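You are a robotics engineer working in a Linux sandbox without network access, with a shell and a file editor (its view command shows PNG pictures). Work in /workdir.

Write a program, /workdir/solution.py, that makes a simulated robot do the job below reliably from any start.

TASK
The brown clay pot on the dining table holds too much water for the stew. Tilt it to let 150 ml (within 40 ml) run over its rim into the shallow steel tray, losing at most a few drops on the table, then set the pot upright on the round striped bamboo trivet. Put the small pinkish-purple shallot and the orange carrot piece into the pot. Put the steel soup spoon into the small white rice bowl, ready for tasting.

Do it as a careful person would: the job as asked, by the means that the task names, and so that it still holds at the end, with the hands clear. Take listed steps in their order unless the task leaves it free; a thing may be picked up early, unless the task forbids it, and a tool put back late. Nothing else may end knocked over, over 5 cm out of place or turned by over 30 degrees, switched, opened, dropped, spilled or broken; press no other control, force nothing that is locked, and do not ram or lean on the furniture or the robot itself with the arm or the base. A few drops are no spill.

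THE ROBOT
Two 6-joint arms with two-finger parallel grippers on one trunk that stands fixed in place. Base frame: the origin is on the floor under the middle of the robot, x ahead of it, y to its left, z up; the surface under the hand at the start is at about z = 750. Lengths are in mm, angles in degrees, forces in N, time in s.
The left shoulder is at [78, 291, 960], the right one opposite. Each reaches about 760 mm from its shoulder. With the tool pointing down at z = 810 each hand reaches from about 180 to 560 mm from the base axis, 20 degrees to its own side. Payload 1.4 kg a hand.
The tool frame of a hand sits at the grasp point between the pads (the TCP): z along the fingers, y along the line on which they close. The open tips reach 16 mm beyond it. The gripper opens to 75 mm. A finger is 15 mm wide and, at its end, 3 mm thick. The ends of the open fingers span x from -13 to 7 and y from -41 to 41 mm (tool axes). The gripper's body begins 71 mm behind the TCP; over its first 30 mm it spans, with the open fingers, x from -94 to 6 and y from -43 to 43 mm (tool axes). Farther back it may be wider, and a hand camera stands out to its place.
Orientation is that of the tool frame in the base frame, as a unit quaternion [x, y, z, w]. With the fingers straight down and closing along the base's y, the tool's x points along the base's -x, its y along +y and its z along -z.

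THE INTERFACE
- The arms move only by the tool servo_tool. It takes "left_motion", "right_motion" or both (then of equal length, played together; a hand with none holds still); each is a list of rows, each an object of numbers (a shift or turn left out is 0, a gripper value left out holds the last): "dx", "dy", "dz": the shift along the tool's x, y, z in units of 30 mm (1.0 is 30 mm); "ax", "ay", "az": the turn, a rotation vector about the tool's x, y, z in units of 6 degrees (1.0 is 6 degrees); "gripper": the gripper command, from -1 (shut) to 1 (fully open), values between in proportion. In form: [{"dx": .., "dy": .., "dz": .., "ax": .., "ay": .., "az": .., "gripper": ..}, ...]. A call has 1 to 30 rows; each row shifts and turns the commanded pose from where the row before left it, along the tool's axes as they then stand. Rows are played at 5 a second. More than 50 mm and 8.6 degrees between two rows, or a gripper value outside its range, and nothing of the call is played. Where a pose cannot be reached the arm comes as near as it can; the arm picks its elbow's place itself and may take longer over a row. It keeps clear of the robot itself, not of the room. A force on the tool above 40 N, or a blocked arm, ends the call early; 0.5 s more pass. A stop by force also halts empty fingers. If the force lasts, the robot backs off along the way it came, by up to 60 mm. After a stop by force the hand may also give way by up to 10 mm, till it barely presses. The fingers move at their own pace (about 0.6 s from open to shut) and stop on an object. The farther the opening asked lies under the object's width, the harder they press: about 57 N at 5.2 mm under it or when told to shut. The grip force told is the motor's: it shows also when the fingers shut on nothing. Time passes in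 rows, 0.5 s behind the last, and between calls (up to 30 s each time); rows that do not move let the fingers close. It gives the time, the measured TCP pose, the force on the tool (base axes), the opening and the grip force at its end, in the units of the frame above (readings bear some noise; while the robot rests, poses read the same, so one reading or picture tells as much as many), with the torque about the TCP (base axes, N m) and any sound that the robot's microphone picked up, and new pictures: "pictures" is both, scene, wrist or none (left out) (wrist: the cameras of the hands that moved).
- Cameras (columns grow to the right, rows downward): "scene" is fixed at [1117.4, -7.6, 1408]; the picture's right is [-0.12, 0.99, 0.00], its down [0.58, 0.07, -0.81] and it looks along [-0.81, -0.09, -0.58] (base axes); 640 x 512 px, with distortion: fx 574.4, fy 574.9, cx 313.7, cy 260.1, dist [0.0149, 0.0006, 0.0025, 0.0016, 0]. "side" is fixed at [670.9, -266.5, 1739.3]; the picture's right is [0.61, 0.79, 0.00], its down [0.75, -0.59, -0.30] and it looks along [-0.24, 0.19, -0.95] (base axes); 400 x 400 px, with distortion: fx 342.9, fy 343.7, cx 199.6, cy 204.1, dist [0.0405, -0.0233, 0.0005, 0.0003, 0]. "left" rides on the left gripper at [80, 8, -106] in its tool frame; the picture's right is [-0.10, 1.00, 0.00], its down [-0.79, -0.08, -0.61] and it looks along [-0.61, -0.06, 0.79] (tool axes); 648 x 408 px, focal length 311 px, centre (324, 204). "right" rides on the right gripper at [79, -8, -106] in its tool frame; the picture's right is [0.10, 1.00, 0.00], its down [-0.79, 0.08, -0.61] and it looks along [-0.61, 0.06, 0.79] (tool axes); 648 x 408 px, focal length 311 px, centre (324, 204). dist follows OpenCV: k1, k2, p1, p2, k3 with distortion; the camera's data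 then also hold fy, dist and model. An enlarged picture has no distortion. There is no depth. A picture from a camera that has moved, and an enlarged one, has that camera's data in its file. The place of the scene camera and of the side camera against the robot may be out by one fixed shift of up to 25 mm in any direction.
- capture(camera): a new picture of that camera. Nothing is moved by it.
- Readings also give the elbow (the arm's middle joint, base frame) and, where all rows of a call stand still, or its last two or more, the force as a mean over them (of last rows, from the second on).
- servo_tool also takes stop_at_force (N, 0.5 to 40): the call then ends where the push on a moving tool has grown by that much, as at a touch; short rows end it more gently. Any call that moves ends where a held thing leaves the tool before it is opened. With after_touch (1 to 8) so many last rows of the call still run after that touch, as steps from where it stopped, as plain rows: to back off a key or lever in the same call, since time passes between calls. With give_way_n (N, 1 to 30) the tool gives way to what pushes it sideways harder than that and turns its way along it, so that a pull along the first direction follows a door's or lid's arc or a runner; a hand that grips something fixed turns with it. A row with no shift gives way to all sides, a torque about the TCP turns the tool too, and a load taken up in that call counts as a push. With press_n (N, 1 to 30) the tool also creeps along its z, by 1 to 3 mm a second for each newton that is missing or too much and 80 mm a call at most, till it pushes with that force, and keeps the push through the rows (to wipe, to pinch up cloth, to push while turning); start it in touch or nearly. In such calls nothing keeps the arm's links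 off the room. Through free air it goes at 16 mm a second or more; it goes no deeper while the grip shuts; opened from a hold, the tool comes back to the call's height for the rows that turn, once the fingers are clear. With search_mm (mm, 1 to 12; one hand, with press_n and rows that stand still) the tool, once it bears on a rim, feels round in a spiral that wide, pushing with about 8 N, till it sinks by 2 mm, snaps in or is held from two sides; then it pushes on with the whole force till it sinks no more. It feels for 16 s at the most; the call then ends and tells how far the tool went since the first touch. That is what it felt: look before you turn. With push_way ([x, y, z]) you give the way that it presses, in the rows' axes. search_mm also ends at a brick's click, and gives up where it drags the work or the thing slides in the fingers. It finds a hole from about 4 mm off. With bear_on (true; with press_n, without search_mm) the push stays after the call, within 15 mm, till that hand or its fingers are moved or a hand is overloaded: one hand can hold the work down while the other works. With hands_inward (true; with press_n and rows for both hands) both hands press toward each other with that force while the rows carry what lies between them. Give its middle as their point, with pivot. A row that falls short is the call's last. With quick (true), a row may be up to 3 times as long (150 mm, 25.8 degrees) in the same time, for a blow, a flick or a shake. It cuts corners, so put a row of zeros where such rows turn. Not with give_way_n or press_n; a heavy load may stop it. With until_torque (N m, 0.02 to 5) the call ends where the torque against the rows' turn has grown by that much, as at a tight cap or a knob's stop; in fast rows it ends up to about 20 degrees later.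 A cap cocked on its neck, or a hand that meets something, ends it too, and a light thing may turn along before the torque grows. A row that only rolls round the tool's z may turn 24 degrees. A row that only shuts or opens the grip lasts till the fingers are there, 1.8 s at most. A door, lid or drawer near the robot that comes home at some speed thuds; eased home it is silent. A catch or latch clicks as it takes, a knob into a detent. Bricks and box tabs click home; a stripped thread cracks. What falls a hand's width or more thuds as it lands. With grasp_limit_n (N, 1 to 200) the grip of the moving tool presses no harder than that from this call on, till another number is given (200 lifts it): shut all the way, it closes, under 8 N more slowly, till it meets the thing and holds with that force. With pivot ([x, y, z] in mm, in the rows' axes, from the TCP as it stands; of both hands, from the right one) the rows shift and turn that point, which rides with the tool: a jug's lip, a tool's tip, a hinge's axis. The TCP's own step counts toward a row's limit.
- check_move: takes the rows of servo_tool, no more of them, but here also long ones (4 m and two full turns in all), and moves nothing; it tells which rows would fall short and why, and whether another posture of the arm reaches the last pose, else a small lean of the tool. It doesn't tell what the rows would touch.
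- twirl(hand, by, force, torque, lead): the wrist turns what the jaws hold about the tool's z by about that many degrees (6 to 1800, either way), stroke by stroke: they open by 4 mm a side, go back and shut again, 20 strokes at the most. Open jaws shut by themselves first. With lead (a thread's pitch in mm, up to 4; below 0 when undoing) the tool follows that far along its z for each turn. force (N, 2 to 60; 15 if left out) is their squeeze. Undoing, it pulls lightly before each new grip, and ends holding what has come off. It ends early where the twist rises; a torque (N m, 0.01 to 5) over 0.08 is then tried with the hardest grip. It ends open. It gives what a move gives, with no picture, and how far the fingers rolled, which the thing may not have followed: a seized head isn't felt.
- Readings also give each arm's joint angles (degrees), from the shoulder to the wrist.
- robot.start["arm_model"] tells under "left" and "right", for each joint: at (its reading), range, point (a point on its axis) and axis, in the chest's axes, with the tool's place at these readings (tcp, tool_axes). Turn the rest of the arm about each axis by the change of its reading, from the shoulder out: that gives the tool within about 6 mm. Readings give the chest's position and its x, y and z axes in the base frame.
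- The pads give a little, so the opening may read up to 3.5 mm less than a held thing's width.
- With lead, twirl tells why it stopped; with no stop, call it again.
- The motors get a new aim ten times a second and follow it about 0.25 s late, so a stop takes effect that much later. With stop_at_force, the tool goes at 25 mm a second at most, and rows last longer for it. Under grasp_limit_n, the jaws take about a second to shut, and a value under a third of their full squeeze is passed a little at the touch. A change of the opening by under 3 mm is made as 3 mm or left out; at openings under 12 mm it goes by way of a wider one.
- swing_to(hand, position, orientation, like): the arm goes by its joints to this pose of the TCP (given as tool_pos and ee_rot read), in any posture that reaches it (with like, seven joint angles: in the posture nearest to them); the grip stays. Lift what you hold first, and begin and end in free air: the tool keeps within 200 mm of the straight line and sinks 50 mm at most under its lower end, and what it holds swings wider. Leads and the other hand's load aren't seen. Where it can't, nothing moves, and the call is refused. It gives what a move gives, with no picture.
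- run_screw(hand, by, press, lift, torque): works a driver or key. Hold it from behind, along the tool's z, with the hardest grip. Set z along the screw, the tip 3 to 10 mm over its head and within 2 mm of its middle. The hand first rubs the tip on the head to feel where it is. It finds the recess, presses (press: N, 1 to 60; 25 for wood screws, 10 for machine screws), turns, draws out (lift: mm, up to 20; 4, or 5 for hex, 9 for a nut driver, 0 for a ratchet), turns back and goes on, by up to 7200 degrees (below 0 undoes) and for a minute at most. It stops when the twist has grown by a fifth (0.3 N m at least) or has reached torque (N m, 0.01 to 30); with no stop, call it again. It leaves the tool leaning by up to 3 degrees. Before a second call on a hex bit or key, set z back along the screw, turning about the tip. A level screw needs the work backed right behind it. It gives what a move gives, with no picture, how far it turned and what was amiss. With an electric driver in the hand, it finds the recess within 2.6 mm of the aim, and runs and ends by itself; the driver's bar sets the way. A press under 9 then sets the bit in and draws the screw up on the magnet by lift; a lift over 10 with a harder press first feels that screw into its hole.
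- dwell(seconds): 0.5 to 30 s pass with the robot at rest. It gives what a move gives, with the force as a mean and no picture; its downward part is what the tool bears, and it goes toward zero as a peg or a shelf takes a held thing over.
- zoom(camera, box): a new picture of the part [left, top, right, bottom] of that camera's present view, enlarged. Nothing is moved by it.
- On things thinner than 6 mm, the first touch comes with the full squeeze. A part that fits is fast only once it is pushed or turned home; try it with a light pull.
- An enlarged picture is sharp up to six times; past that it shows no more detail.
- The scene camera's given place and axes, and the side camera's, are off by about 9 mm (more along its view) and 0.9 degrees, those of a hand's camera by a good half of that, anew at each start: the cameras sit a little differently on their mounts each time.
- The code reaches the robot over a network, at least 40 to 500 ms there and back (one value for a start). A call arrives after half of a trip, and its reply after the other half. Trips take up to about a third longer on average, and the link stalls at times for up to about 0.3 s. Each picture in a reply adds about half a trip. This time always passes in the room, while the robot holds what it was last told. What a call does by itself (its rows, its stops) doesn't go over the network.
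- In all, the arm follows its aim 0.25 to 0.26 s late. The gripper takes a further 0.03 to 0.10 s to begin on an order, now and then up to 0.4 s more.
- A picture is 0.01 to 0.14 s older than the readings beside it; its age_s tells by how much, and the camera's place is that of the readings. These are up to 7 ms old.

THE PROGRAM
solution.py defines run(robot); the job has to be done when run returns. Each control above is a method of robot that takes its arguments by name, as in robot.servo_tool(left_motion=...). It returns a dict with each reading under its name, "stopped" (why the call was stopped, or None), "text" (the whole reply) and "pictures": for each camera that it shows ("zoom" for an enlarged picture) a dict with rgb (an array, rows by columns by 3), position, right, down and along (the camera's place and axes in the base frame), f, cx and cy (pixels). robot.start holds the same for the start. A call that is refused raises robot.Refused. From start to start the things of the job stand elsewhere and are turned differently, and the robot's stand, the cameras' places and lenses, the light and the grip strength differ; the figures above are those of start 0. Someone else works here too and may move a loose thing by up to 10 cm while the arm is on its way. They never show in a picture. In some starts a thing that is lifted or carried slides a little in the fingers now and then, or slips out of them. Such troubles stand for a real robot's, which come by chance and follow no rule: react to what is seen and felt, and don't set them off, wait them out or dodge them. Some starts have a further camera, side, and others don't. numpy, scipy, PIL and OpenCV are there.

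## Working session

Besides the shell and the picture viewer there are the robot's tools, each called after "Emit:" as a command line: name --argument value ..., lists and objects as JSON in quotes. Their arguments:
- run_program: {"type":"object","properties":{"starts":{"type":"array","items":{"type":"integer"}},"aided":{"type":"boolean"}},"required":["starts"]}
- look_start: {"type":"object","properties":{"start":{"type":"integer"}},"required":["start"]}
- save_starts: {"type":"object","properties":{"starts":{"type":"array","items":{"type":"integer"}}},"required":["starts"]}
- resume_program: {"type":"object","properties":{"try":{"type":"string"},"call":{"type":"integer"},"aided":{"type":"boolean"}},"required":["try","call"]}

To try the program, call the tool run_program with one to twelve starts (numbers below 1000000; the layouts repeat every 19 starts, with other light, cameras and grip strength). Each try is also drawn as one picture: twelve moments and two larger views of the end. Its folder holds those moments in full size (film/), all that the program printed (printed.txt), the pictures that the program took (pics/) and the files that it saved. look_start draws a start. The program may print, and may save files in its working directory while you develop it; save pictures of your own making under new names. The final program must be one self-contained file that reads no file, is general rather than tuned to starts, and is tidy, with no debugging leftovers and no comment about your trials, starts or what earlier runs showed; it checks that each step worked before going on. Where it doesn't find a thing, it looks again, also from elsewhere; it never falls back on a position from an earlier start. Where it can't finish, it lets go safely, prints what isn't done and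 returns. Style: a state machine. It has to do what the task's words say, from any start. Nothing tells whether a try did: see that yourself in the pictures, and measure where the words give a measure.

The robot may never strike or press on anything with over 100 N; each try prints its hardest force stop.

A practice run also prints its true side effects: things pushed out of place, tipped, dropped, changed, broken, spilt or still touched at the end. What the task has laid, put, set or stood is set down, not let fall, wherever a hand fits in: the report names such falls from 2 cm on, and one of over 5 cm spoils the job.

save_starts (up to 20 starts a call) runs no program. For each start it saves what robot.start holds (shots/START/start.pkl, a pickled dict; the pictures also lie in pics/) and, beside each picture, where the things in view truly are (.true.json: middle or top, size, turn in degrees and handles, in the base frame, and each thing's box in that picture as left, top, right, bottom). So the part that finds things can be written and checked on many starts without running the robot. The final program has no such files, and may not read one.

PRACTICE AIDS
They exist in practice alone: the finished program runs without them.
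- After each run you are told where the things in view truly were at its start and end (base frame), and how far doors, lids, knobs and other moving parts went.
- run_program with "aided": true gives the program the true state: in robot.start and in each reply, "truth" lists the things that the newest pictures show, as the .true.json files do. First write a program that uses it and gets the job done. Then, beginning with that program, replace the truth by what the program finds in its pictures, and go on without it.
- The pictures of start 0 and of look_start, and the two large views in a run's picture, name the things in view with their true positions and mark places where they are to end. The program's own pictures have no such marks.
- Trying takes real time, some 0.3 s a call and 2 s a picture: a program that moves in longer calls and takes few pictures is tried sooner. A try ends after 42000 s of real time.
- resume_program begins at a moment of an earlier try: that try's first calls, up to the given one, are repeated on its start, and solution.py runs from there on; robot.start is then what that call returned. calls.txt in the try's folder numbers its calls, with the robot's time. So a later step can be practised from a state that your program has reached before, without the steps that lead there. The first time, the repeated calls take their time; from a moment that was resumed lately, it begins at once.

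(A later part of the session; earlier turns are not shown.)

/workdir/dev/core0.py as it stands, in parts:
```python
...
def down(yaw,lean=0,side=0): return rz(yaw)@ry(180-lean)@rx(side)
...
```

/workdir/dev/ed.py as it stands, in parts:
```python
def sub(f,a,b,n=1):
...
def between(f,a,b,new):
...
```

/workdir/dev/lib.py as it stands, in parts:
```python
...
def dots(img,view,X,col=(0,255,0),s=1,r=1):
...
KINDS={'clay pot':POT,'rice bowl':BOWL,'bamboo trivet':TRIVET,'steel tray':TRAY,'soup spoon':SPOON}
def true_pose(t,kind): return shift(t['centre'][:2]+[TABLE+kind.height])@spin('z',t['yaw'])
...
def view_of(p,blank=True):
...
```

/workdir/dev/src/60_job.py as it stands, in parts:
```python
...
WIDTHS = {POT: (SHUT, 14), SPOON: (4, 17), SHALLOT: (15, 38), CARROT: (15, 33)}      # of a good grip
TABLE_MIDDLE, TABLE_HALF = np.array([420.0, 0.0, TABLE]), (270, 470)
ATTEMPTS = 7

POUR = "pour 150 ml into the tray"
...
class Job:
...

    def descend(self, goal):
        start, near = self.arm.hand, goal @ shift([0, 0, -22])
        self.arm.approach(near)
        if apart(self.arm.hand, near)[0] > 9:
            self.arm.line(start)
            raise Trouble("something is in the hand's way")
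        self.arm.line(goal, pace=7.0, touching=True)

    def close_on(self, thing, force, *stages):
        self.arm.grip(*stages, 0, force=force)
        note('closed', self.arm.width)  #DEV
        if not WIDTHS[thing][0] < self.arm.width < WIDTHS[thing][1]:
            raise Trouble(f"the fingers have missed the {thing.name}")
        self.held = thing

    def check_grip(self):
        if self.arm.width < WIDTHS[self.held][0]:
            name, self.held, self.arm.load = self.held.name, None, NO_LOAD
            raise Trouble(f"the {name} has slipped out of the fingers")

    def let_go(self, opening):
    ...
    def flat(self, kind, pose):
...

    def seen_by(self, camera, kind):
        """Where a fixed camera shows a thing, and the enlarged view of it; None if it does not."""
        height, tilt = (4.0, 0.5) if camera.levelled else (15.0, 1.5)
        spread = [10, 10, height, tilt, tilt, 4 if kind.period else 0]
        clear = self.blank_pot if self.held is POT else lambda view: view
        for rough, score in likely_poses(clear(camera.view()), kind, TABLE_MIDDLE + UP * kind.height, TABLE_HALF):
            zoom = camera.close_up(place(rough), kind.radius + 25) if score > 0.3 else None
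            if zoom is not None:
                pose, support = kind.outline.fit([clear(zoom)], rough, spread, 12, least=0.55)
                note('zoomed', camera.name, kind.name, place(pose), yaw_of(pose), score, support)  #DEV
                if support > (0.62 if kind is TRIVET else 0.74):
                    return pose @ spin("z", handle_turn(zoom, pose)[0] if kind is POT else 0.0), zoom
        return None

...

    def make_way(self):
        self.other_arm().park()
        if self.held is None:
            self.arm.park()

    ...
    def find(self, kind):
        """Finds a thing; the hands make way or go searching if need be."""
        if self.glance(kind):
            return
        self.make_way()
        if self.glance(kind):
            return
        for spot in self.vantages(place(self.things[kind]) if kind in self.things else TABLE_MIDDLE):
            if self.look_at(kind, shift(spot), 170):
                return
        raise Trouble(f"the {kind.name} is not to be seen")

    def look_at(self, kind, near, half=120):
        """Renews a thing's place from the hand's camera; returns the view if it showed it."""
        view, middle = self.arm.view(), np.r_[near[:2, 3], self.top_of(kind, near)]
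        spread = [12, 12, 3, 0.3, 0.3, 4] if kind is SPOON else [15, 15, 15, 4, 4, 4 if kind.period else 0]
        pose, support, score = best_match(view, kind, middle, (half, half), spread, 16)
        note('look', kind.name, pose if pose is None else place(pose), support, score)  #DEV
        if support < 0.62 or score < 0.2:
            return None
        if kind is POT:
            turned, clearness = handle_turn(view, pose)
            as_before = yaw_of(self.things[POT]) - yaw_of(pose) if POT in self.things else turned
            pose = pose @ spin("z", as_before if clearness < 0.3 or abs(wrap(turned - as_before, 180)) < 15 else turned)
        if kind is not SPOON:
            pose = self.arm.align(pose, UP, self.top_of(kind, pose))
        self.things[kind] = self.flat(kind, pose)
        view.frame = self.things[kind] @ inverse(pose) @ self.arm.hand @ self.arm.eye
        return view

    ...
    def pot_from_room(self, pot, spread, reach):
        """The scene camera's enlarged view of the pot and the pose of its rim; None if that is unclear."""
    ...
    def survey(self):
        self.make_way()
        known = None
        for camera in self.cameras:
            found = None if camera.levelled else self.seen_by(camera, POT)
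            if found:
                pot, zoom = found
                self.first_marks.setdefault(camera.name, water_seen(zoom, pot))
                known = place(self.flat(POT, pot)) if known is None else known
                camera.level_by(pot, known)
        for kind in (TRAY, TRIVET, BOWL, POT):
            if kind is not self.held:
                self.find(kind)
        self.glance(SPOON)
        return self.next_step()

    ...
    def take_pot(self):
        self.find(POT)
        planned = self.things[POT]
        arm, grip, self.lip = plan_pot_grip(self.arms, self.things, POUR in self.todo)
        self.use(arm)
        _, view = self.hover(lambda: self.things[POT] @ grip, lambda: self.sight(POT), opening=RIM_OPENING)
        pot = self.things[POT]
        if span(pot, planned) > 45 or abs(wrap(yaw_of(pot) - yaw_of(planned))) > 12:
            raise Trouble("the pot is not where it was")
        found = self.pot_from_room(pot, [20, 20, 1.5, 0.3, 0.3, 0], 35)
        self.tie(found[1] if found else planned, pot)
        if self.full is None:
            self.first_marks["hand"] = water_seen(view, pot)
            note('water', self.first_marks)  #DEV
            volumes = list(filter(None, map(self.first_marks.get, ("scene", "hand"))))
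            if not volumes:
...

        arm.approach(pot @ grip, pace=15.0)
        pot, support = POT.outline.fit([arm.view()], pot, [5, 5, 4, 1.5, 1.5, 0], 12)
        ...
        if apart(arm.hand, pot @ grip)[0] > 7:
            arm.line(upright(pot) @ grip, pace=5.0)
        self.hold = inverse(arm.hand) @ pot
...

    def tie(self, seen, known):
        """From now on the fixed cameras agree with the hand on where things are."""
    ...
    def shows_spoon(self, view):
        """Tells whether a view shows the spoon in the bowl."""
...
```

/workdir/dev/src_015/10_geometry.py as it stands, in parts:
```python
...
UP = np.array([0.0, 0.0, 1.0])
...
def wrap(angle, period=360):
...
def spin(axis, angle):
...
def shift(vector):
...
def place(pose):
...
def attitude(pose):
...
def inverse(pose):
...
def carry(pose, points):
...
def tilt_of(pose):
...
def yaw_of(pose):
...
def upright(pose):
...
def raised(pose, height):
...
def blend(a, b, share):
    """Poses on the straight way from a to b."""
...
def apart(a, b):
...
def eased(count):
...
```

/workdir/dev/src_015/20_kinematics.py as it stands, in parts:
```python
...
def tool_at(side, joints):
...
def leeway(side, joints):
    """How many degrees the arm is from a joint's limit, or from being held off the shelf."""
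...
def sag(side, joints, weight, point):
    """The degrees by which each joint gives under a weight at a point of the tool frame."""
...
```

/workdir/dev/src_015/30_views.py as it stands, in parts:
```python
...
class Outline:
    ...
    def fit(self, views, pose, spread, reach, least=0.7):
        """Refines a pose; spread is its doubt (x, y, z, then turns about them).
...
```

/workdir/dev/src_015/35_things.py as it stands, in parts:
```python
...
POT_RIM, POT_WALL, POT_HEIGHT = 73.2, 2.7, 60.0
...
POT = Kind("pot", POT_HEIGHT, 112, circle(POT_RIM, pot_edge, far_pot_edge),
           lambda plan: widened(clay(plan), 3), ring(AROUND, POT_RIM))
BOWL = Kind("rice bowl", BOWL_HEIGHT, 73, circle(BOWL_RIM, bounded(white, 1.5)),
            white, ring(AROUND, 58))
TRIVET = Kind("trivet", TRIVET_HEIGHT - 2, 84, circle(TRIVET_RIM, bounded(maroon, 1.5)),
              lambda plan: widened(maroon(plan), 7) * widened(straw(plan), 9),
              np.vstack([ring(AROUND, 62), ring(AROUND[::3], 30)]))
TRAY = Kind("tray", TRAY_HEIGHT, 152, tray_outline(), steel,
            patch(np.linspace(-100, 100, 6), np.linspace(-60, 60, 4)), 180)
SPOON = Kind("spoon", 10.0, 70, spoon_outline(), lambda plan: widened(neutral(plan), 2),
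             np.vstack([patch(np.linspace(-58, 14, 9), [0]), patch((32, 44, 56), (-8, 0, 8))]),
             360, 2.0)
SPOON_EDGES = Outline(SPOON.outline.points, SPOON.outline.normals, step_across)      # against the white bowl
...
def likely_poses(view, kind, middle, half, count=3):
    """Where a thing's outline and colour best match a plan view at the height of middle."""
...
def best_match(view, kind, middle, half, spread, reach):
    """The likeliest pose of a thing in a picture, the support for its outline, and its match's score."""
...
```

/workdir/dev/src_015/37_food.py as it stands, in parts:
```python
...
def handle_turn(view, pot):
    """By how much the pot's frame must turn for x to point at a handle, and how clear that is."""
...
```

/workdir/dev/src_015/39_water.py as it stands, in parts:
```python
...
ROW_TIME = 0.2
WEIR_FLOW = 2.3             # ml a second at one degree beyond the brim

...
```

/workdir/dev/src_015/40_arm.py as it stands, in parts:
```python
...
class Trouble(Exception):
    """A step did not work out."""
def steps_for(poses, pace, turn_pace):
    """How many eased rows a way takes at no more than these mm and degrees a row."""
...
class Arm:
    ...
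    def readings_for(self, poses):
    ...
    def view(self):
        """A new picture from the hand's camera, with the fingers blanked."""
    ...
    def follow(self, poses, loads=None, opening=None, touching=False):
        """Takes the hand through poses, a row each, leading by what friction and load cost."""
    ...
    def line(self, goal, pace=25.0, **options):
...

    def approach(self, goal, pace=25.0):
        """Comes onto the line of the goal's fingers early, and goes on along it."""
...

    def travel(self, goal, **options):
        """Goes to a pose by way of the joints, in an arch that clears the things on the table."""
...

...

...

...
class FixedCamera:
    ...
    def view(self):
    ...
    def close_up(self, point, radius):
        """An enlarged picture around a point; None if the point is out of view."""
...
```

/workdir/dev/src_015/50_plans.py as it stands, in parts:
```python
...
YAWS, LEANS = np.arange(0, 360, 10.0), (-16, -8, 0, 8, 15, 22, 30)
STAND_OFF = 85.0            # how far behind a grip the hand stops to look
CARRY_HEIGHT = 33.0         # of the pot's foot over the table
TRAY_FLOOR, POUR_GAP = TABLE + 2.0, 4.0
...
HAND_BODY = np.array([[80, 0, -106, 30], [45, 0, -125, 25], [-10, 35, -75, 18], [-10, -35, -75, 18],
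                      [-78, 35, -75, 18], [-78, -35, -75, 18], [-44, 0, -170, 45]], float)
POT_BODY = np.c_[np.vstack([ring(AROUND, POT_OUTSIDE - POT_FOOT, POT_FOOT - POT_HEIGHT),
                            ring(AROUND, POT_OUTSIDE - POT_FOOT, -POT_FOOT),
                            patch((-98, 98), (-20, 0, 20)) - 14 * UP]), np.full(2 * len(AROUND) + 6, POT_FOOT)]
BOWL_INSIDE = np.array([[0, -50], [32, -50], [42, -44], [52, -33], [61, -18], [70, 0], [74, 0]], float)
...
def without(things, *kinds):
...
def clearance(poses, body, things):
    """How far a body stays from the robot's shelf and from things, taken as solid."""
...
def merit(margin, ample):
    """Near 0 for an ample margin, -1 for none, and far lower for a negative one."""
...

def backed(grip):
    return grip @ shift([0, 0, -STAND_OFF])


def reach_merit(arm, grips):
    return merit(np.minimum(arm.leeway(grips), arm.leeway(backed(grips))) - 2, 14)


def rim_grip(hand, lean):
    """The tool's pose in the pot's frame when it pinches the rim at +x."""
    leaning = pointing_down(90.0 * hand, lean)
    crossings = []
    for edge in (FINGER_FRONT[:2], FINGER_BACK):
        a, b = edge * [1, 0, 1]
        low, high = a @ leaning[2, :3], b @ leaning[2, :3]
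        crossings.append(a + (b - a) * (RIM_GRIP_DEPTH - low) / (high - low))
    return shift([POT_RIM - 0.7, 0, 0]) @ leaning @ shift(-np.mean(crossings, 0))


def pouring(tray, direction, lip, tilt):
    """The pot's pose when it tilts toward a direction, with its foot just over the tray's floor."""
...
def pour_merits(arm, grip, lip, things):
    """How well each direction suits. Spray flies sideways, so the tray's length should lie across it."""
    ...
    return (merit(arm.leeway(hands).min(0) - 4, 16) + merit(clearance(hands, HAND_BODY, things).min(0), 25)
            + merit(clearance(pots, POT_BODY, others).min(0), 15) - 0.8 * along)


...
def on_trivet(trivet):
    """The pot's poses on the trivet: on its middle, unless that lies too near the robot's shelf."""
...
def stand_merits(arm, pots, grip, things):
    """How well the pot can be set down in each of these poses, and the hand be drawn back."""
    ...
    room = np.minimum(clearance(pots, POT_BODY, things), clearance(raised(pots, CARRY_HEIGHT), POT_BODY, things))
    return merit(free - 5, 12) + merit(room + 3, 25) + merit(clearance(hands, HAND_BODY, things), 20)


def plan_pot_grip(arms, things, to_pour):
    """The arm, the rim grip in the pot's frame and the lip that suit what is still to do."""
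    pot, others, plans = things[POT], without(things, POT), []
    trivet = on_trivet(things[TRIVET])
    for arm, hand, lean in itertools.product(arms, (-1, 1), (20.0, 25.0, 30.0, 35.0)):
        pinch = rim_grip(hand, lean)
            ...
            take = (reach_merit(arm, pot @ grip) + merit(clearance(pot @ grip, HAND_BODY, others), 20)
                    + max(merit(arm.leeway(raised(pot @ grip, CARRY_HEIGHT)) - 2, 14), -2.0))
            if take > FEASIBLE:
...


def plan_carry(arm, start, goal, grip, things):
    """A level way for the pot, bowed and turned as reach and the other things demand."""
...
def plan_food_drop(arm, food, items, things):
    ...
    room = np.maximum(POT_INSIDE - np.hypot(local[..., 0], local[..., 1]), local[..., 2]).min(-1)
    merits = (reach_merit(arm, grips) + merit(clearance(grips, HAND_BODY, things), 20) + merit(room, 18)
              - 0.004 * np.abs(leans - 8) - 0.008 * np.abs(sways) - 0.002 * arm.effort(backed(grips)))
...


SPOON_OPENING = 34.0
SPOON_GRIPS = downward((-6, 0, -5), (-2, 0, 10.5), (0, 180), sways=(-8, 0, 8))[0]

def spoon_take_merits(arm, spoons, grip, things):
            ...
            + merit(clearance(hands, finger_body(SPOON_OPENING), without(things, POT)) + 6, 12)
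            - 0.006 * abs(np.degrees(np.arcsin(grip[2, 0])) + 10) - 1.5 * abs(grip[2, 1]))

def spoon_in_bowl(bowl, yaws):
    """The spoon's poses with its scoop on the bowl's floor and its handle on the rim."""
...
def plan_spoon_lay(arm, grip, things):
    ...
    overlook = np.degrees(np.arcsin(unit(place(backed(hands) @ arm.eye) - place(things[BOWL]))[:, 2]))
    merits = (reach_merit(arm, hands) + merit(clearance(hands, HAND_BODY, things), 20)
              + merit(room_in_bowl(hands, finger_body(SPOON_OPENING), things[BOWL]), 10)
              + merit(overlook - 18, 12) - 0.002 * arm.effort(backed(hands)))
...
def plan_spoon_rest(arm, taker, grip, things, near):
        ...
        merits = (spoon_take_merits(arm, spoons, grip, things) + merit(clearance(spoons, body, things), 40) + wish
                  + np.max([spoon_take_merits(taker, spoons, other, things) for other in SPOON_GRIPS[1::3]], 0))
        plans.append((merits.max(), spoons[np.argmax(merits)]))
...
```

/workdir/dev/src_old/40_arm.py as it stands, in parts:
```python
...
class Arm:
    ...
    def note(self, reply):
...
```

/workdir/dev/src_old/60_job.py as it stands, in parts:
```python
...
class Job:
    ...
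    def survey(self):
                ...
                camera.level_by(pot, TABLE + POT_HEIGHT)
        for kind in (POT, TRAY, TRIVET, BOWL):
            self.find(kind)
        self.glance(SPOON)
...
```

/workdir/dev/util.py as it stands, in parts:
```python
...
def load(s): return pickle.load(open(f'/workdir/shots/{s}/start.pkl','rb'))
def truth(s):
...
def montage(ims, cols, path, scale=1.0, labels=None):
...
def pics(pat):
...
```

```bash
cd /workdir/dev; cat > e20.py <<'EOF'
from ed import *
sub('39_water.py','WEIR_FLOW = 2.3 ','WEIR_FLOW = 2.0 ')
# stand-off and vertical descent
between('50_plans.py','def backed(grip):','def rim_grip','''def backed(grip):
    """Where the hand stands off to look: behind a grip, and well over it."""
    rise = np.maximum(STAND_OVER + STAND_OFF * grip[..., 2, 2], 0)
    return shift(np.multiply.outer(rise, UP)) @ grip @ shift([0, 0, -STAND_OFF])


def reach_merit(arm, grips, rise=0.0):
    """How freely the arm reaches grips, the poses behind them, and those that many mm over them."""
    return merit(np.min([arm.leeway(poses) for poses in (grips, backed(grips), raised(grips, rise))], 0) - 2, 14)


def strain_merit(arm, pots, grip):
    """Low where the pot's weight drags the hand so far off its command that the arm would count as blocked."""
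    joints = arm.readings_for(pots @ grip)
    led = joints - sag(arm.side, joints, FULL_POT, carry(inverse(grip), -0.6 * POT_HEIGHT * UP))
    gap = np.linalg.norm(place(tool_at(arm.side, led)) - place(tool_at(arm.side, joints)), axis=-1)
    return -(np.maximum(gap - EASY_GAP, 0) / 20) ** 2


''')
sub('50_plans.py','''STAND_OFF = 85.0            # how far behind a grip the hand stops to look
''','''STAND_OFF, STAND_OVER = 85.0, 72.0      # how far behind and over a grip the hand stops to look
FULL_POT, EASY_GAP = 9.5, 62.0          # N, and the mm by which the hand may well trail its command
''')
EOF
python3 e20.py; cat > t51.py <<'EOF'
from lib import *
import lib
class R: pass
def gap(arm,pots,grip):
    joints = arm.readings_for(pots @ grip)
    led = joints - sag(arm.side, joints, FULL_POT, carry(inverse(grip), -0.6 * POT_HEIGHT * UP))
    return np.linalg.norm(place(tool_at(arm.side, led)) - place(tool_at(arm.side, joints)), axis=-1)
for s in range(19):
    r=R(); r.start=load(s); T=truth(s)
    arms=[Arm(r,sd) for sd in ('right','left')]
    th={k:true_pose(T[n],k) for n,k in KINDS.items()}
    arm,grip,lip=plan_pot_grip(arms,th,True)
    lean=180-tilt_of(grip); oth=without(th,POT)
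    m=pour_merits(arm,grip,lip,oth)
    pots=on_trivet(th[TRIVET]); sm=stand_merits(arm,pots,grip,without(oth,TRIVET))
    A=raised(th[POT],39); B=np.array([pouring(th[TRAY],YAWS[m.argmax()],lip,t) for t in (0.,15,30)])
    w1=plan_carry(arm,A,B[0],grip,oth)
    print(s,arm.side[0],place(A)[:2].round(),f'ln {lean:.0f} lip {lip:.0f} lee {arm.leeway(th[POT]@grip):.0f}/{arm.leeway(A@grip):.0f} pour {m.max():.2f} rel {wrap(YAWS[m.argmax()]-yaw_of(th[TRAY]),180):.0f} lee {arm.leeway(B@grip).min():.0f} stand {sm.max():.2f}',
      f'gap lift {gap(arm,A,grip):.0f} carry {gap(arm,w1,grip).max():.0f} pour',gap(arm,B,grip).round(), f'stand {gap(arm,pots[sm.argmax()],grip):.0f}')
EOF
python3 t51.py
```

```text
0 r [539. -16.] ln 20 lip 270 lee 39/32 pour 0.10 rel -86 lee 22 stand 0.11 gap lift 61 carry 61 pour [31. 38. 55.] stand 59
1 r [505.  77.] ln 35 lip 450 lee 48/50 pour 0.12 rel 86 lee 49 stand -0.26 gap lift 79 carry 79 pour [62. 69. 71.] stand 88
2 r [520.  40.] ln 35 lip 270 lee 50/47 pour -0.14 rel 57 lee 19 stand -0.34 gap lift 74 carry 74 pour [56. 53. 45.] stand 88
3 r [529.  37.] ln 20 lip 270 lee 32/25 pour 0.12 rel 89 lee 44 stand -112.91 gap lift 63 carry 63 pour [39. 40. 37.] stand 46
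4 r [539. -12.] ln 20 lip 450 lee 33/28 pour 0.12 rel -86 lee 42 stand 0.10 gap lift 58 carry 58 pour [36. 43. 49.] stand 58
5 r [444.  -9.] ln 20 lip 270 lee 54/47 pour 0.02 rel 74 lee 18 stand 0.05 gap lift 49 carry 49 pour [30. 37. 54.] stand 58
6 r [535.  -7.] ln 20 lip 270 lee 23/17 pour -0.10 rel -66 lee 22 stand 0.11 gap lift 55 carry 55 pour [41. 33. 25.] stand 50
7 r [550. -11.] ln 35 lip 450 lee 51/53 pour -0.50 rel -30 lee 36 stand 0.10 gap lift 76 carry 76 pour [70. 60. 49.] stand 80
8 r [375.  22.] ln 20 lip 270 lee 43/47 pour -0.15 rel 58 lee 18 stand 0.10 gap lift 51 carry 51 pour [31. 37. 55.] stand 58
9 r [470.  40.] ln 30 lip 420 lee 37/33 pour 0.07 rel -79 lee 22 stand 0.09 gap lift 55 carry 55 pour [48. 47. 40.] stand 80
10 r [496.  10.] ln 20 lip 450 lee 46/39 pour 0.11 rel -90 lee 24 stand 0.08 gap lift 58 carry 57 pour [30. 34. 33.] stand 65
11 r [562. -10.] ln 30 lip 450 lee 35/28 pour 0.12 rel -89 lee 42 stand 0.11 gap lift 67 carry 70 pour [45. 54. 62.] stand 79
12 r [470.  40.] ln 25 lip 270 lee 50/43 pour 0.05 rel 76 lee 37 stand 0.10 gap lift 63 carry 63 pour [54. 48. 41.] stand 71
13 r [532.   8.] ln 25 lip 450 lee 44/41 pour 0.00 rel 70 lee 19 stand 0.10 gap lift 66 carry 65 pour [37. 46. 62.] stand 70
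14 r [393.  47.] ln 25 lip 270 lee 48/51 pour 0.06 rel 88 lee 17 stand 0.02 gap lift 59 carry 58 pour [33. 39. 40.] stand 66
15 r [531. -24.] ln 30 lip 240 lee 28/23 pour 0.10 rel 89 lee 21 stand -0.26 gap lift 57 carry 56 pour [50. 47. 39.] stand 55
16 r [492.  31.] ln 35 lip 270 lee 55/59 pour 0.05 rel 74 lee 25 stand 0.09 gap lift 75 carry 75 pour [41. 49. 65.] stand 86
17 r [477. -13.] ln 20 lip 255 lee 22/16 pour 0.11 rel 88 lee 32 stand 0.11 gap lift 42 carry 42 pour [32. 40. 53.] stand 64
18 r [470. -10.] ln 20 lip 420 lee 31/26 pour 0.09 rel -82 lee 29 stand 0.11 gap lift 43 carry 43 pour [41. 35. 28.] stand 53
```

```bash
cd /workdir/dev; cat > e21.py <<'EOF'
from ed import *
P='50_plans.py'; J='60_job.py'; A='40_arm.py'
sub(P,'''FULL_POT, EASY_GAP = 9.5, 62.0          # N, and the mm by which the hand may well trail its command
''','''FULL_POT, POURED_POT = 9.5, 8.0         # N, roughly
EASY_GAP = 66.0             # how far the hand may well trail its command
''')
sub(P,'def strain_merit(arm, pots, grip):','def strain_merit(arm, pots, grip, weight):')
sub(P,'sag(arm.side, joints, FULL_POT, carry','sag(arm.side, joints, weight, carry')
sub(P,'''            + merit(clearance(pots, POT_BODY, others).min(0), 15) - 0.8 * along)''',
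'''            + merit(clearance(pots, POT_BODY, others).min(0), 15) + strain_merit(arm, pots[:3], grip, FULL_POT).min(0)
            - 0.8 * along)''')
sub(P,'''    return merit(free - 5, 12) + merit(room + 3, 25) + merit(clearance(hands, HAND_BODY, things), 20)''',
'''    return (merit(free - 5, 12) + merit(room + 3, 25) + merit(clearance(hands, HAND_BODY, things), 20)
            + strain_merit(arm, pots, grip, POURED_POT))''')
sub(P,'''    trivet = on_trivet(things[TRIVET])
    for arm, hand''','''    trivet, lifted = on_trivet(things[TRIVET]), raised(pot, CARRY_HEIGHT)
    for arm, hand''')
sub(P,'''                    + max(merit(arm.leeway(raised(pot @ grip, CARRY_HEIGHT)) - 2, 14), -2.0))''',
'''                    + max(merit(arm.leeway(lifted @ grip) - 2, 14), -2.0)
                    + strain_merit(arm, lifted, grip, FULL_POT if to_pour else POURED_POT))''')
# placing goes straight down
sub(P,'''    merits = (reach_merit(arm, grips) + merit(clearance(grips, HAND_BODY, things), 20) + merit(room, 18)''',
'''    merits = (reach_merit(arm, grips, 50) + merit(clearance(grips, HAND_BODY, things), 20) + merit(room, 18)''')
sub(P,'''    merits = (reach_merit(arm, hands) + merit(clearance(hands, HAND_BODY, things), 20)
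              + merit(room_in_bowl''','''    merits = (reach_merit(arm, hands, 50) + merit(clearance(hands, HAND_BODY, things), 20)
              + merit(room_in_bowl''')
sub(P,"(0, 180), sways=(-8, 0, 8))[0]","(0, 180), sways=np.arange(-24, 25, 8))[0]")
sub(P,"SPOON_GRIPS[1::3]","SPOON_GRIPS[3::7]")
between(A,'    def approach(self','    def travel(','''    def approach(self, goal, way, pace=25.0):
        """Comes early onto the line that leads to the goal in that direction, and goes on along it."""
        start = self.hand
        in_line = shift(way * (way @ (place(start) - place(goal)))) @ goal
        share = eased(steps_for([start, goal], pace, 6.0) + int(apart(start, in_line)[0] / 5))
        self.follow(blend(in_line, goal, share) @ inverse(in_line) @ blend(start, in_line, np.minimum(3.5 * share, 1)))

''')
between(J,'    def descend(self','    def close_on','''    def descend(self, goal):
        """An empty hand goes to its goal along the fingers; a full one comes straight down."""
        way = goal[:3, 2] if self.held is None else -UP
        start, near = self.arm.hand, shift(-22 * way) @ goal
        self.arm.approach(near, way)
        if apart(self.arm.hand, near)[0] > 9:
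            self.arm.line(start)
            raise Trouble("something is in the hand's way")
        self.arm.line(goal, pace=7.0, touching=True)

''')
sub(J,"arm.approach(pot @ grip, pace=15.0)","arm.approach(pot @ grip, (pot @ grip)[:3, 2], pace=15.0)")
EOF
python3 e21.py; python3 t51.py; python3 t20.py | sed 's/.*| \([rl] \)/\1/' | cut -c1-150
```

```text
0 r [539. -16.] ln 20 lip 270 lee 39/32 pour 0.10 rel -86 lee 22 stand 0.11 gap lift 61 carry 61 pour [31. 38. 55.] stand 59
1 r [505.  77.] ln 35 lip 420 lee 32/25 pour 0.07 rel 76 lee 53 stand -0.38 gap lift 67 carry 74 pour [64. 68. 66.] stand 88
2 r [520.  40.] ln 35 lip 420 lee 18/12 pour 0.11 rel 87 lee 31 stand -0.50 gap lift 63 carry 63 pour [40. 49. 64.] stand 87
3 r [529.  37.] ln 20 lip 270 lee 32/25 pour 0.12 rel 89 lee 44 stand -112.91 gap lift 63 carry 63 pour [39. 40. 37.] stand 46
4 r [539. -12.] ln 20 lip 450 lee 33/28 pour 0.12 rel -86 lee 42 stand 0.10 gap lift 58 carry 58 pour [36. 43. 49.] stand 58
5 r [444.  -9.] ln 20 lip 270 lee 54/47 pour 0.02 rel 74 lee 18 stand 0.05 gap lift 49 carry 49 pour [30. 37. 54.] stand 58
6 r [535.  -7.] ln 20 lip 270 lee 23/17 pour -0.10 rel -66 lee 22 stand 0.11 gap lift 55 carry 55 pour [41. 33. 25.] stand 50
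7 r [550. -11.] ln 35 lip 300 lee 32/28 pour -0.41 rel 40 lee 36 stand 0.11 gap lift 66 carry 70 pour [70. 59. 48.] stand 79
8 r [375.  22.] ln 20 lip 270 lee 43/47 pour -0.15 rel 58 lee 18 stand 0.10 gap lift 51 carry 51 pour [31. 37. 55.] stand 58
9 r [470.  40.] ln 30 lip 420 lee 37/33 pour 0.07 rel -79 lee 22 stand 0.09 gap lift 55 carry 55 pour [48. 47. 40.] stand 80
10 r [496.  10.] ln 20 lip 450 lee 46/39 pour 0.11 rel -90 lee 24 stand 0.08 gap lift 58 carry 57 pour [30. 34. 33.] stand 65
11 r [562. -10.] ln 30 lip 450 lee 35/28 pour 0.12 rel -89 lee 42 stand 0.11 gap lift 67 carry 70 pour [45. 54. 62.] stand 79
12 r [470.  40.] ln 25 lip 270 lee 50/43 pour 0.05 rel 76 lee 37 stand 0.10 gap lift 63 carry 63 pour [54. 48. 41.] stand 71
13 r [532.   8.] ln 25 lip 450 lee 44/41 pour 0.00 rel 70 lee 19 stand 0.10 gap lift 66 carry 65 pour [37. 46. 62.] stand 70
14 r [393.  47.] ln 25 lip 270 lee 48/51 pour 0.06 rel 88 lee 17 stand 0.02 gap lift 59 carry 58 pour [33. 39. 40.] stand 66
15 r [531. -24.] ln 30 lip 240 lee 28/23 pour 0.10 rel 89 lee 21 stand -0.26 gap lift 57 carry 56 pour [50. 47. 39.] stand 55
16 r [492.  31.] ln 35 lip 300 lee 48/50 pour 0.05 rel 74 lee 25 stand 0.03 gap lift 67 carry 67 pour [41. 49. 65.] stand 79
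17 r [477. -13.] ln 20 lip 255 lee 22/16 pour 0.11 rel 88 lee 32 stand 0.11 gap lift 42 carry 42 pour [32. 40. 53.] stand 64
18 r [470. -10.] ln 20 lip 420 lee 31/26 pour 0.09 rel -82 lee 29 stand 0.11 gap lift 43 carry 43 pour [41. 35. 28.] stand 53
l 8 0.00 0.10 -0.27 
l 8 0.00 0.07 -0.06 
l 0 0.00 0.05 0.10 
l 0 0.00 -0.05 0.10 
l 8 0.00 0.10 0.09 
r 18 -0.13 -0.44 -24.57 [444.  -9. 760.] left 0.09 -0.12 t 1.0
r 28 0.39 -0.53 -0.89 
l 16 -0.28 -0.37 0.08 
l 15 0.00 -0.19 -0.50 
l 8 0.00 0.06 0.09 
l 8 0.00 -0.10 0.09 
l 8 0.00 0.10 -0.27 
l 11 -0.14 -0.17 0.06 
l 8 0.00 0.10 0.09 
l 8 -0.14 -0.41 0.07 
r 16 0.00 -0.13 -26.01 [450. -40. 760.] left 0.09 0.11 t 1.0
l 0 0.00 0.04 0.10 
l 0 0.00 0.05 0.08 
l 0 0.00 0.04 0.08 
```

```bash
cd /workdir/dev; cat > e22.py <<'EOF'
from ed import *
P='50_plans.py'; J='60_job.py'; A='40_arm.py'; T='35_things.py'
sub(P,"- 1.5 * abs(grip[2, 1]))","- 11 * grip[2, 1] ** 2)")
sub(J,"ATTEMPTS = 7\n","NEARBY = (135, 135)         # how far from its last place a thing is looked for at first\nATTEMPTS = 7\n")
between(J,'    def seen_by(self','    def make_way','''    def seen_by(self, camera, kind, near=None):
        """Where a fixed camera shows a thing, and the enlarged view of it; None if it does not."""
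        height, tilt = (0.5 if kind is SPOON else 4.0, 0.5) if camera.levelled else (15.0, 1.5)
        spread = [10, 10, height, tilt, tilt, 4 if kind.period else 0]
        middle, half = (TABLE_MIDDLE + UP * kind.height, TABLE_HALF) if near is None else (place(near), NEARBY)
        least = {TRIVET: 0.62, TRAY: 0.8 if near is None else 0.74}.get(kind, 0.74)
        clear = self.blank_pot if self.held is POT or kind is TRAY else lambda view: view
        for rough, score in likely_poses(clear(camera.view()), kind, middle, half):
            zoom = camera.close_up(place(rough), kind.radius + 25) if score > 0.3 else None
            if zoom is not None:
                pose, support = kind.outline.fit([clear(zoom)], rough, spread, 12, least=0.55)
                note('zoomed', camera.name, kind.name, place(pose), yaw_of(pose), score, support)  #DEV
                if support > least:
                    return pose @ spin("z", handle_turn(zoom, pose)[0] if kind is POT else 0.0), zoom
        return None

    def glance(self, kind, anywhere=False):
        """Renews a thing's place from the fixed cameras; tells whether one showed it."""
        for camera in self.cameras:
            found = self.seen_by(camera, kind, None if anywhere else self.things.get(kind))
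            if found:
                self.things[kind] = self.flat(kind, found[0])
                return True
        return False

''')
sub(J,'''        self.make_way()
        if self.glance(kind):
            return
        for spot in self.vantages''','''        self.make_way()
        if self.glance(kind) or kind in self.things and self.glance(kind, anywhere=True):
            return
        for spot in self.vantages''')
sub(J,"        for kind in (TRAY, TRIVET, BOWL, POT):\n","        for kind in (POT, TRAY, TRIVET, BOWL):\n")
sub(J,'''        if self.arm.width < WIDTHS[self.held][0]:
            name, self.held''','''        if self.arm.width < WIDTHS[self.held][0]:
            if self.held is POT:
                self.things[POT] = self.flat(POT, self.arm.hand @ self.hold)
            name, self.held''')
sub(J,'''        self.things[kind] = self.flat(kind, pose)
        view.frame =''','''        self.things[kind] = pose if kind is POT and tilt_of(pose) > LEANING else self.flat(kind, pose)
        view.frame =''')
sub(J,"ATTEMPTS = 7\n","LEANING = 4.0               # degrees beyond which the pot does not stand flat\nATTEMPTS = 7\n")
sub(J,'''        found = self.pot_from_room(pot, [20, 20, 1.5, 0.3, 0.3, 0], 35)
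        self.tie(found[1] if found else planned, pot)
''','''        if tilt_of(pot) < LEANING:
            found = self.pot_from_room(pot, [20, 20, 1.5, 0.3, 0.3, 0], 35)
            self.tie(found[1] if found else planned, pot)
''')
sub(J,"arm.line(upright(pot) @ grip, pace=5.0)","arm.line(shift(place(pot)) @ attitude(self.things[POT]) @ grip, pace=5.0)")
EOF
python3 e22.py; python3 t20.py | sed 's/.*| \([rl] \)/\1/' | cut -c1-150 | tr '\n' ';'; grep -h "spoon in bowl" ../runs/01[45]*/log.txt | awk '{printf "%s ", $NF}'
```

```text
l 8 0.00 0.10 -0.27 ;l 8 0.00 0.07 -0.06 ;l 0 0.00 0.05 0.10 ;l 0 0.00 -0.05 0.10 ;l 8 0.00 0.10 0.09 ;r 18 -0.13 -0.44 -24.57 [444.  -9. 760.] left 0.09 -0.12 t 1.1;r 11 0.14 -0.55 -26.75 [490. -40. 760.] left 0.07 0.11 t 1.1;l 34 0.24 -0.64 0.06 ;l 15 0.00 -0.19 -0.50 ;l 8 0.00 0.06 0.09 ;l 8 0.00 -0.10 0.09 ;l 8 0.00 0.10 -0.27 ;l 11 -0.14 -0.17 0.06 ;l 8 0.00 0.10 0.09 ;l 8 -0.14 -0.41 0.07 ;r 16 0.00 -0.13 -26.01 [450. -40. 760.] left 0.09 0.11 t 1.1;l 0 0.00 0.04 0.10 ;l 0 0.00 0.05 0.08 ;l 0 0.00 0.04 0.08 ;0.75 0.82 0.93 0.89 0.91 0.89 0.84 0.87 0.84 0.96 0.89 0.67 0.38 0.24 0.22 0.25 0.24 0.22 0.24 0.89 0.90 0.95 0.98 0.98 0.86 0.71 0.84 
```

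```bash
cd /workdir/dev; cat > t52.py <<'EOF'
from lib import *
import re,time
def reversed_in_bowl(bowl,yaws):
    end = shift([-22, 0, BOWL_INSIDE[0, 1] + 1]) @ spin("y", -29.0) @ shift([67, 0, 7])
    return shift(place(bowl)) @ spin("z", yaws) @ end
out=[];ims=[]
for d in sorted(glob.glob('/workdir/runs/015_*')):
    st='';states={}
    for l in open(d+'/log.txt'):
        m=re.match(r'\S+ #(\d+) (.*)',l)
        if not m: continue
        if m.group(2).startswith('STATE'): st=m.group(2)[6:]
        if m.group(2).startswith('look rice'): states[int(m.group(1))]=st
    for n,st in states.items():
        if st not in ('check_spoon','spot_food','take_spoon'): continue
        P=pics(f'{d[14:]}/p{n:03d}*')
        if not P: continue
        p=P[0]; v=view_of(p); b=p['things']['rice bowl']
        pose,sup,sc=best_match(v,BOWL,place(b),(120,120),[15,15,15,4,4,0],16)
        if sup<0.62: continue
        t=time.time()
        Y=np.arange(0,360,20.)
        a=[SPOON_EDGES.fit([v],pose@inverse(b)@s,[6,6,4,4,4,8],14,least=0.5) for s in spoon_in_bowl(b,Y)]
        r=[SPOON_EDGES.fit([v],pose@inverse(b)@s,[8,6,4,4,4,8],14,least=0.5) for s in reversed_in_bowl(b,Y)]
        A=max(a,key=lambda x:x[1]); Rr=max(r,key=lambda x:x[1])
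        print(d[-3:],n,st,f'{A[1]:.2f} {Rr[1]:.2f} t {time.time()-t:.1f}',flush=True)
        if d[-3:]=='433' and st!='spot_food' and len(ims)<4:
            im=p['rgb'].copy(); dots(im,v,carry(Rr[0],SPOON.outline.points),(255,0,0)); ims.append(im)
montage(ims,2,'../view/a.png',0.8)
EOF
timeout 550 python3 t52.py | tr '\n' ';'
```

```text
427 86 spot_food 0.56 0.45 t 0.5;427 104 spot_food 0.53 0.42 t 0.5;427 132 check_spoon 0.91 0.65 t 0.5;429 74 spot_food 0.65 0.58 t 0.5;429 91 spot_food 0.54 0.53 t 0.5;429 119 check_spoon 0.69 0.41 t 0.5;433 73 spot_food 0.66 0.47 t 0.5;433 91 spot_food 0.52 0.48 t 0.4;433 146 check_spoon 0.96 0.93 t 0.5;433 148 check_spoon 0.64 0.98 t 0.5;433 158 take_spoon 0.51 0.91 t 0.5;433 248 take_spoon 0.56 0.95 t 0.5;433 324 take_spoon 0.53 0.91 t 0.4;433 388 take_spoon 0.60 0.96 t 0.5;433 449 take_spoon 0.53 0.93 t 0.5;437 219 spot_food 0.69 0.64 t 0.4;437 236 spot_food 0.56 0.55 t 0.4;437 264 check_spoon 0.93 0.49 t 0.4;439 110 spot_food 0.51 0.44 t 0.5;439 127 spot_food 0.46 0.44 t 0.5;439 155 check_spoon 0.90 0.54 t 0.5;440 97 spot_food 0.69 0.62 t 0.5;440 114 spot_food 0.51 0.55 t 0.4;440 146 check_spoon 0.95 0.47 t 0.5;442 65 spot_food 0.68 0.47 t 0.5;442 82 spot_food 0.56 0.45 t 0.5;442 127 check_spoon 0.96 0.74 t 0.5;443 66 spot_food 0.61 0.53 t 0.5;443 84 spot_food 0.60 0.45 t 0.5;444 67 spot_food 0.67 0.58 t 0.4;444 84 spot_food 0.58 0.40 t 0.5;444 127 check_spoon 0.98 0.60 t 0.5;445 66 spot_food 0.68 0.48 t 0.4;445 84 spot_food 0.60 0.56 t 0.5;445 112 check_spoon 0.94 0.84 t 0.5;449 75 spot_food 0.47 0.49 t 0.4;449 92 spot_food 0.45 0.40 t 0.5;449 120 check_spoon 0.75 0.51 t 0.5;451 65 spot_food 0.62 0.44 t 0.5;451 82 spot_food 0.47 0.44 t 0.5;451 110 check_spoon 0.88 0.50 t 0.5;
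```

```bash
cd /workdir/dev; cat > e23.py <<'EOF'
from ed import *
P='50_plans.py'; J='60_job.py'
between(P,'def spoon_in_bowl','def plan_spoon_lay','''SCOOP_DOWN = shift([8, 0, BOWL_INSIDE[0, 1] + 8]) @ spin("y", 29.0) @ shift([-44, 0, SPOON.height])
HANDLE_DOWN = shift([-22, 0, BOWL_INSIDE[0, 1] + 1]) @ spin("y", -29.0) @ shift([67, 0, 7])


def spoon_in_bowl(bowl, yaws, lie=SCOOP_DOWN):
    """The spoon's poses with one end on the bowl's floor and the other on the rim."""
    return shift(place(bowl)) @ spin("z", yaws) @ lie


''')
between(J,'    def shows_spoon','    def check_spoon','''    def shows_spoon(self, view):
        """Tells whether a view shows the spoon in the bowl. Any pose but the one meant needs more proof."""
        def shown(least, yaws, lie=SCOOP_DOWN):
            note('spoon in bowl', least, max(SPOON_EDGES.fit([view], spoon, [6, 6, 4, 4, 4, 8], 14, least=0.5)[1] for spoon in spoon_in_bowl(self.things[BOWL], yaws, lie)))  #DEV
            return any(SPOON_EDGES.fit([view], spoon, [6, 6, 4, 4, 4, 8], 14, least=0.5)[1] > least
                       for spoon in spoon_in_bowl(self.things[BOWL], yaws, lie))

        return view is not None and (shown(0.64, self.spoon_yaw + np.array([0, -15, 15, -30, 30]))
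                                     or shown(0.8, YAWS[::2]) or shown(0.8, YAWS[::2], HANDLE_DOWN))

''')
EOF
python3 e23.py; python3 build.py dev; python3 -m pyflakes ../solution.py 2>/dev/null | head; python3 - <<'EOF'
for n in range(456,500): print(n, n%19, end='; ')
EOF
ls /workdir/shots | sort -n | tr '\n' ' '
```

```text
2109 lines
456 0; 457 1; 458 2; 459 3; 460 4; 461 5; 462 6; 463 7; 464 8; 465 9; 466 10; 467 11; 468 12; 469 13; 470 14; 471 15; 472 16; 473 17; 474 18; 475 0; 476 1; 477 2; 478 3; 479 4; 480 5; 481 6; 482 7; 483 8; 484 9; 485 10; 486 11; 487 12; 488 13; 489 14; 490 15; 491 16; 492 17; 493 18; 494 0; 495 1; 496 2; 497 3; 498 4; 499 5; 0 1 2 3 4 5 6 7 8 9 10 11 12 13 14 15 16 17 18 19 38 57 76 95 114 133 152 171 190 209 228 
```

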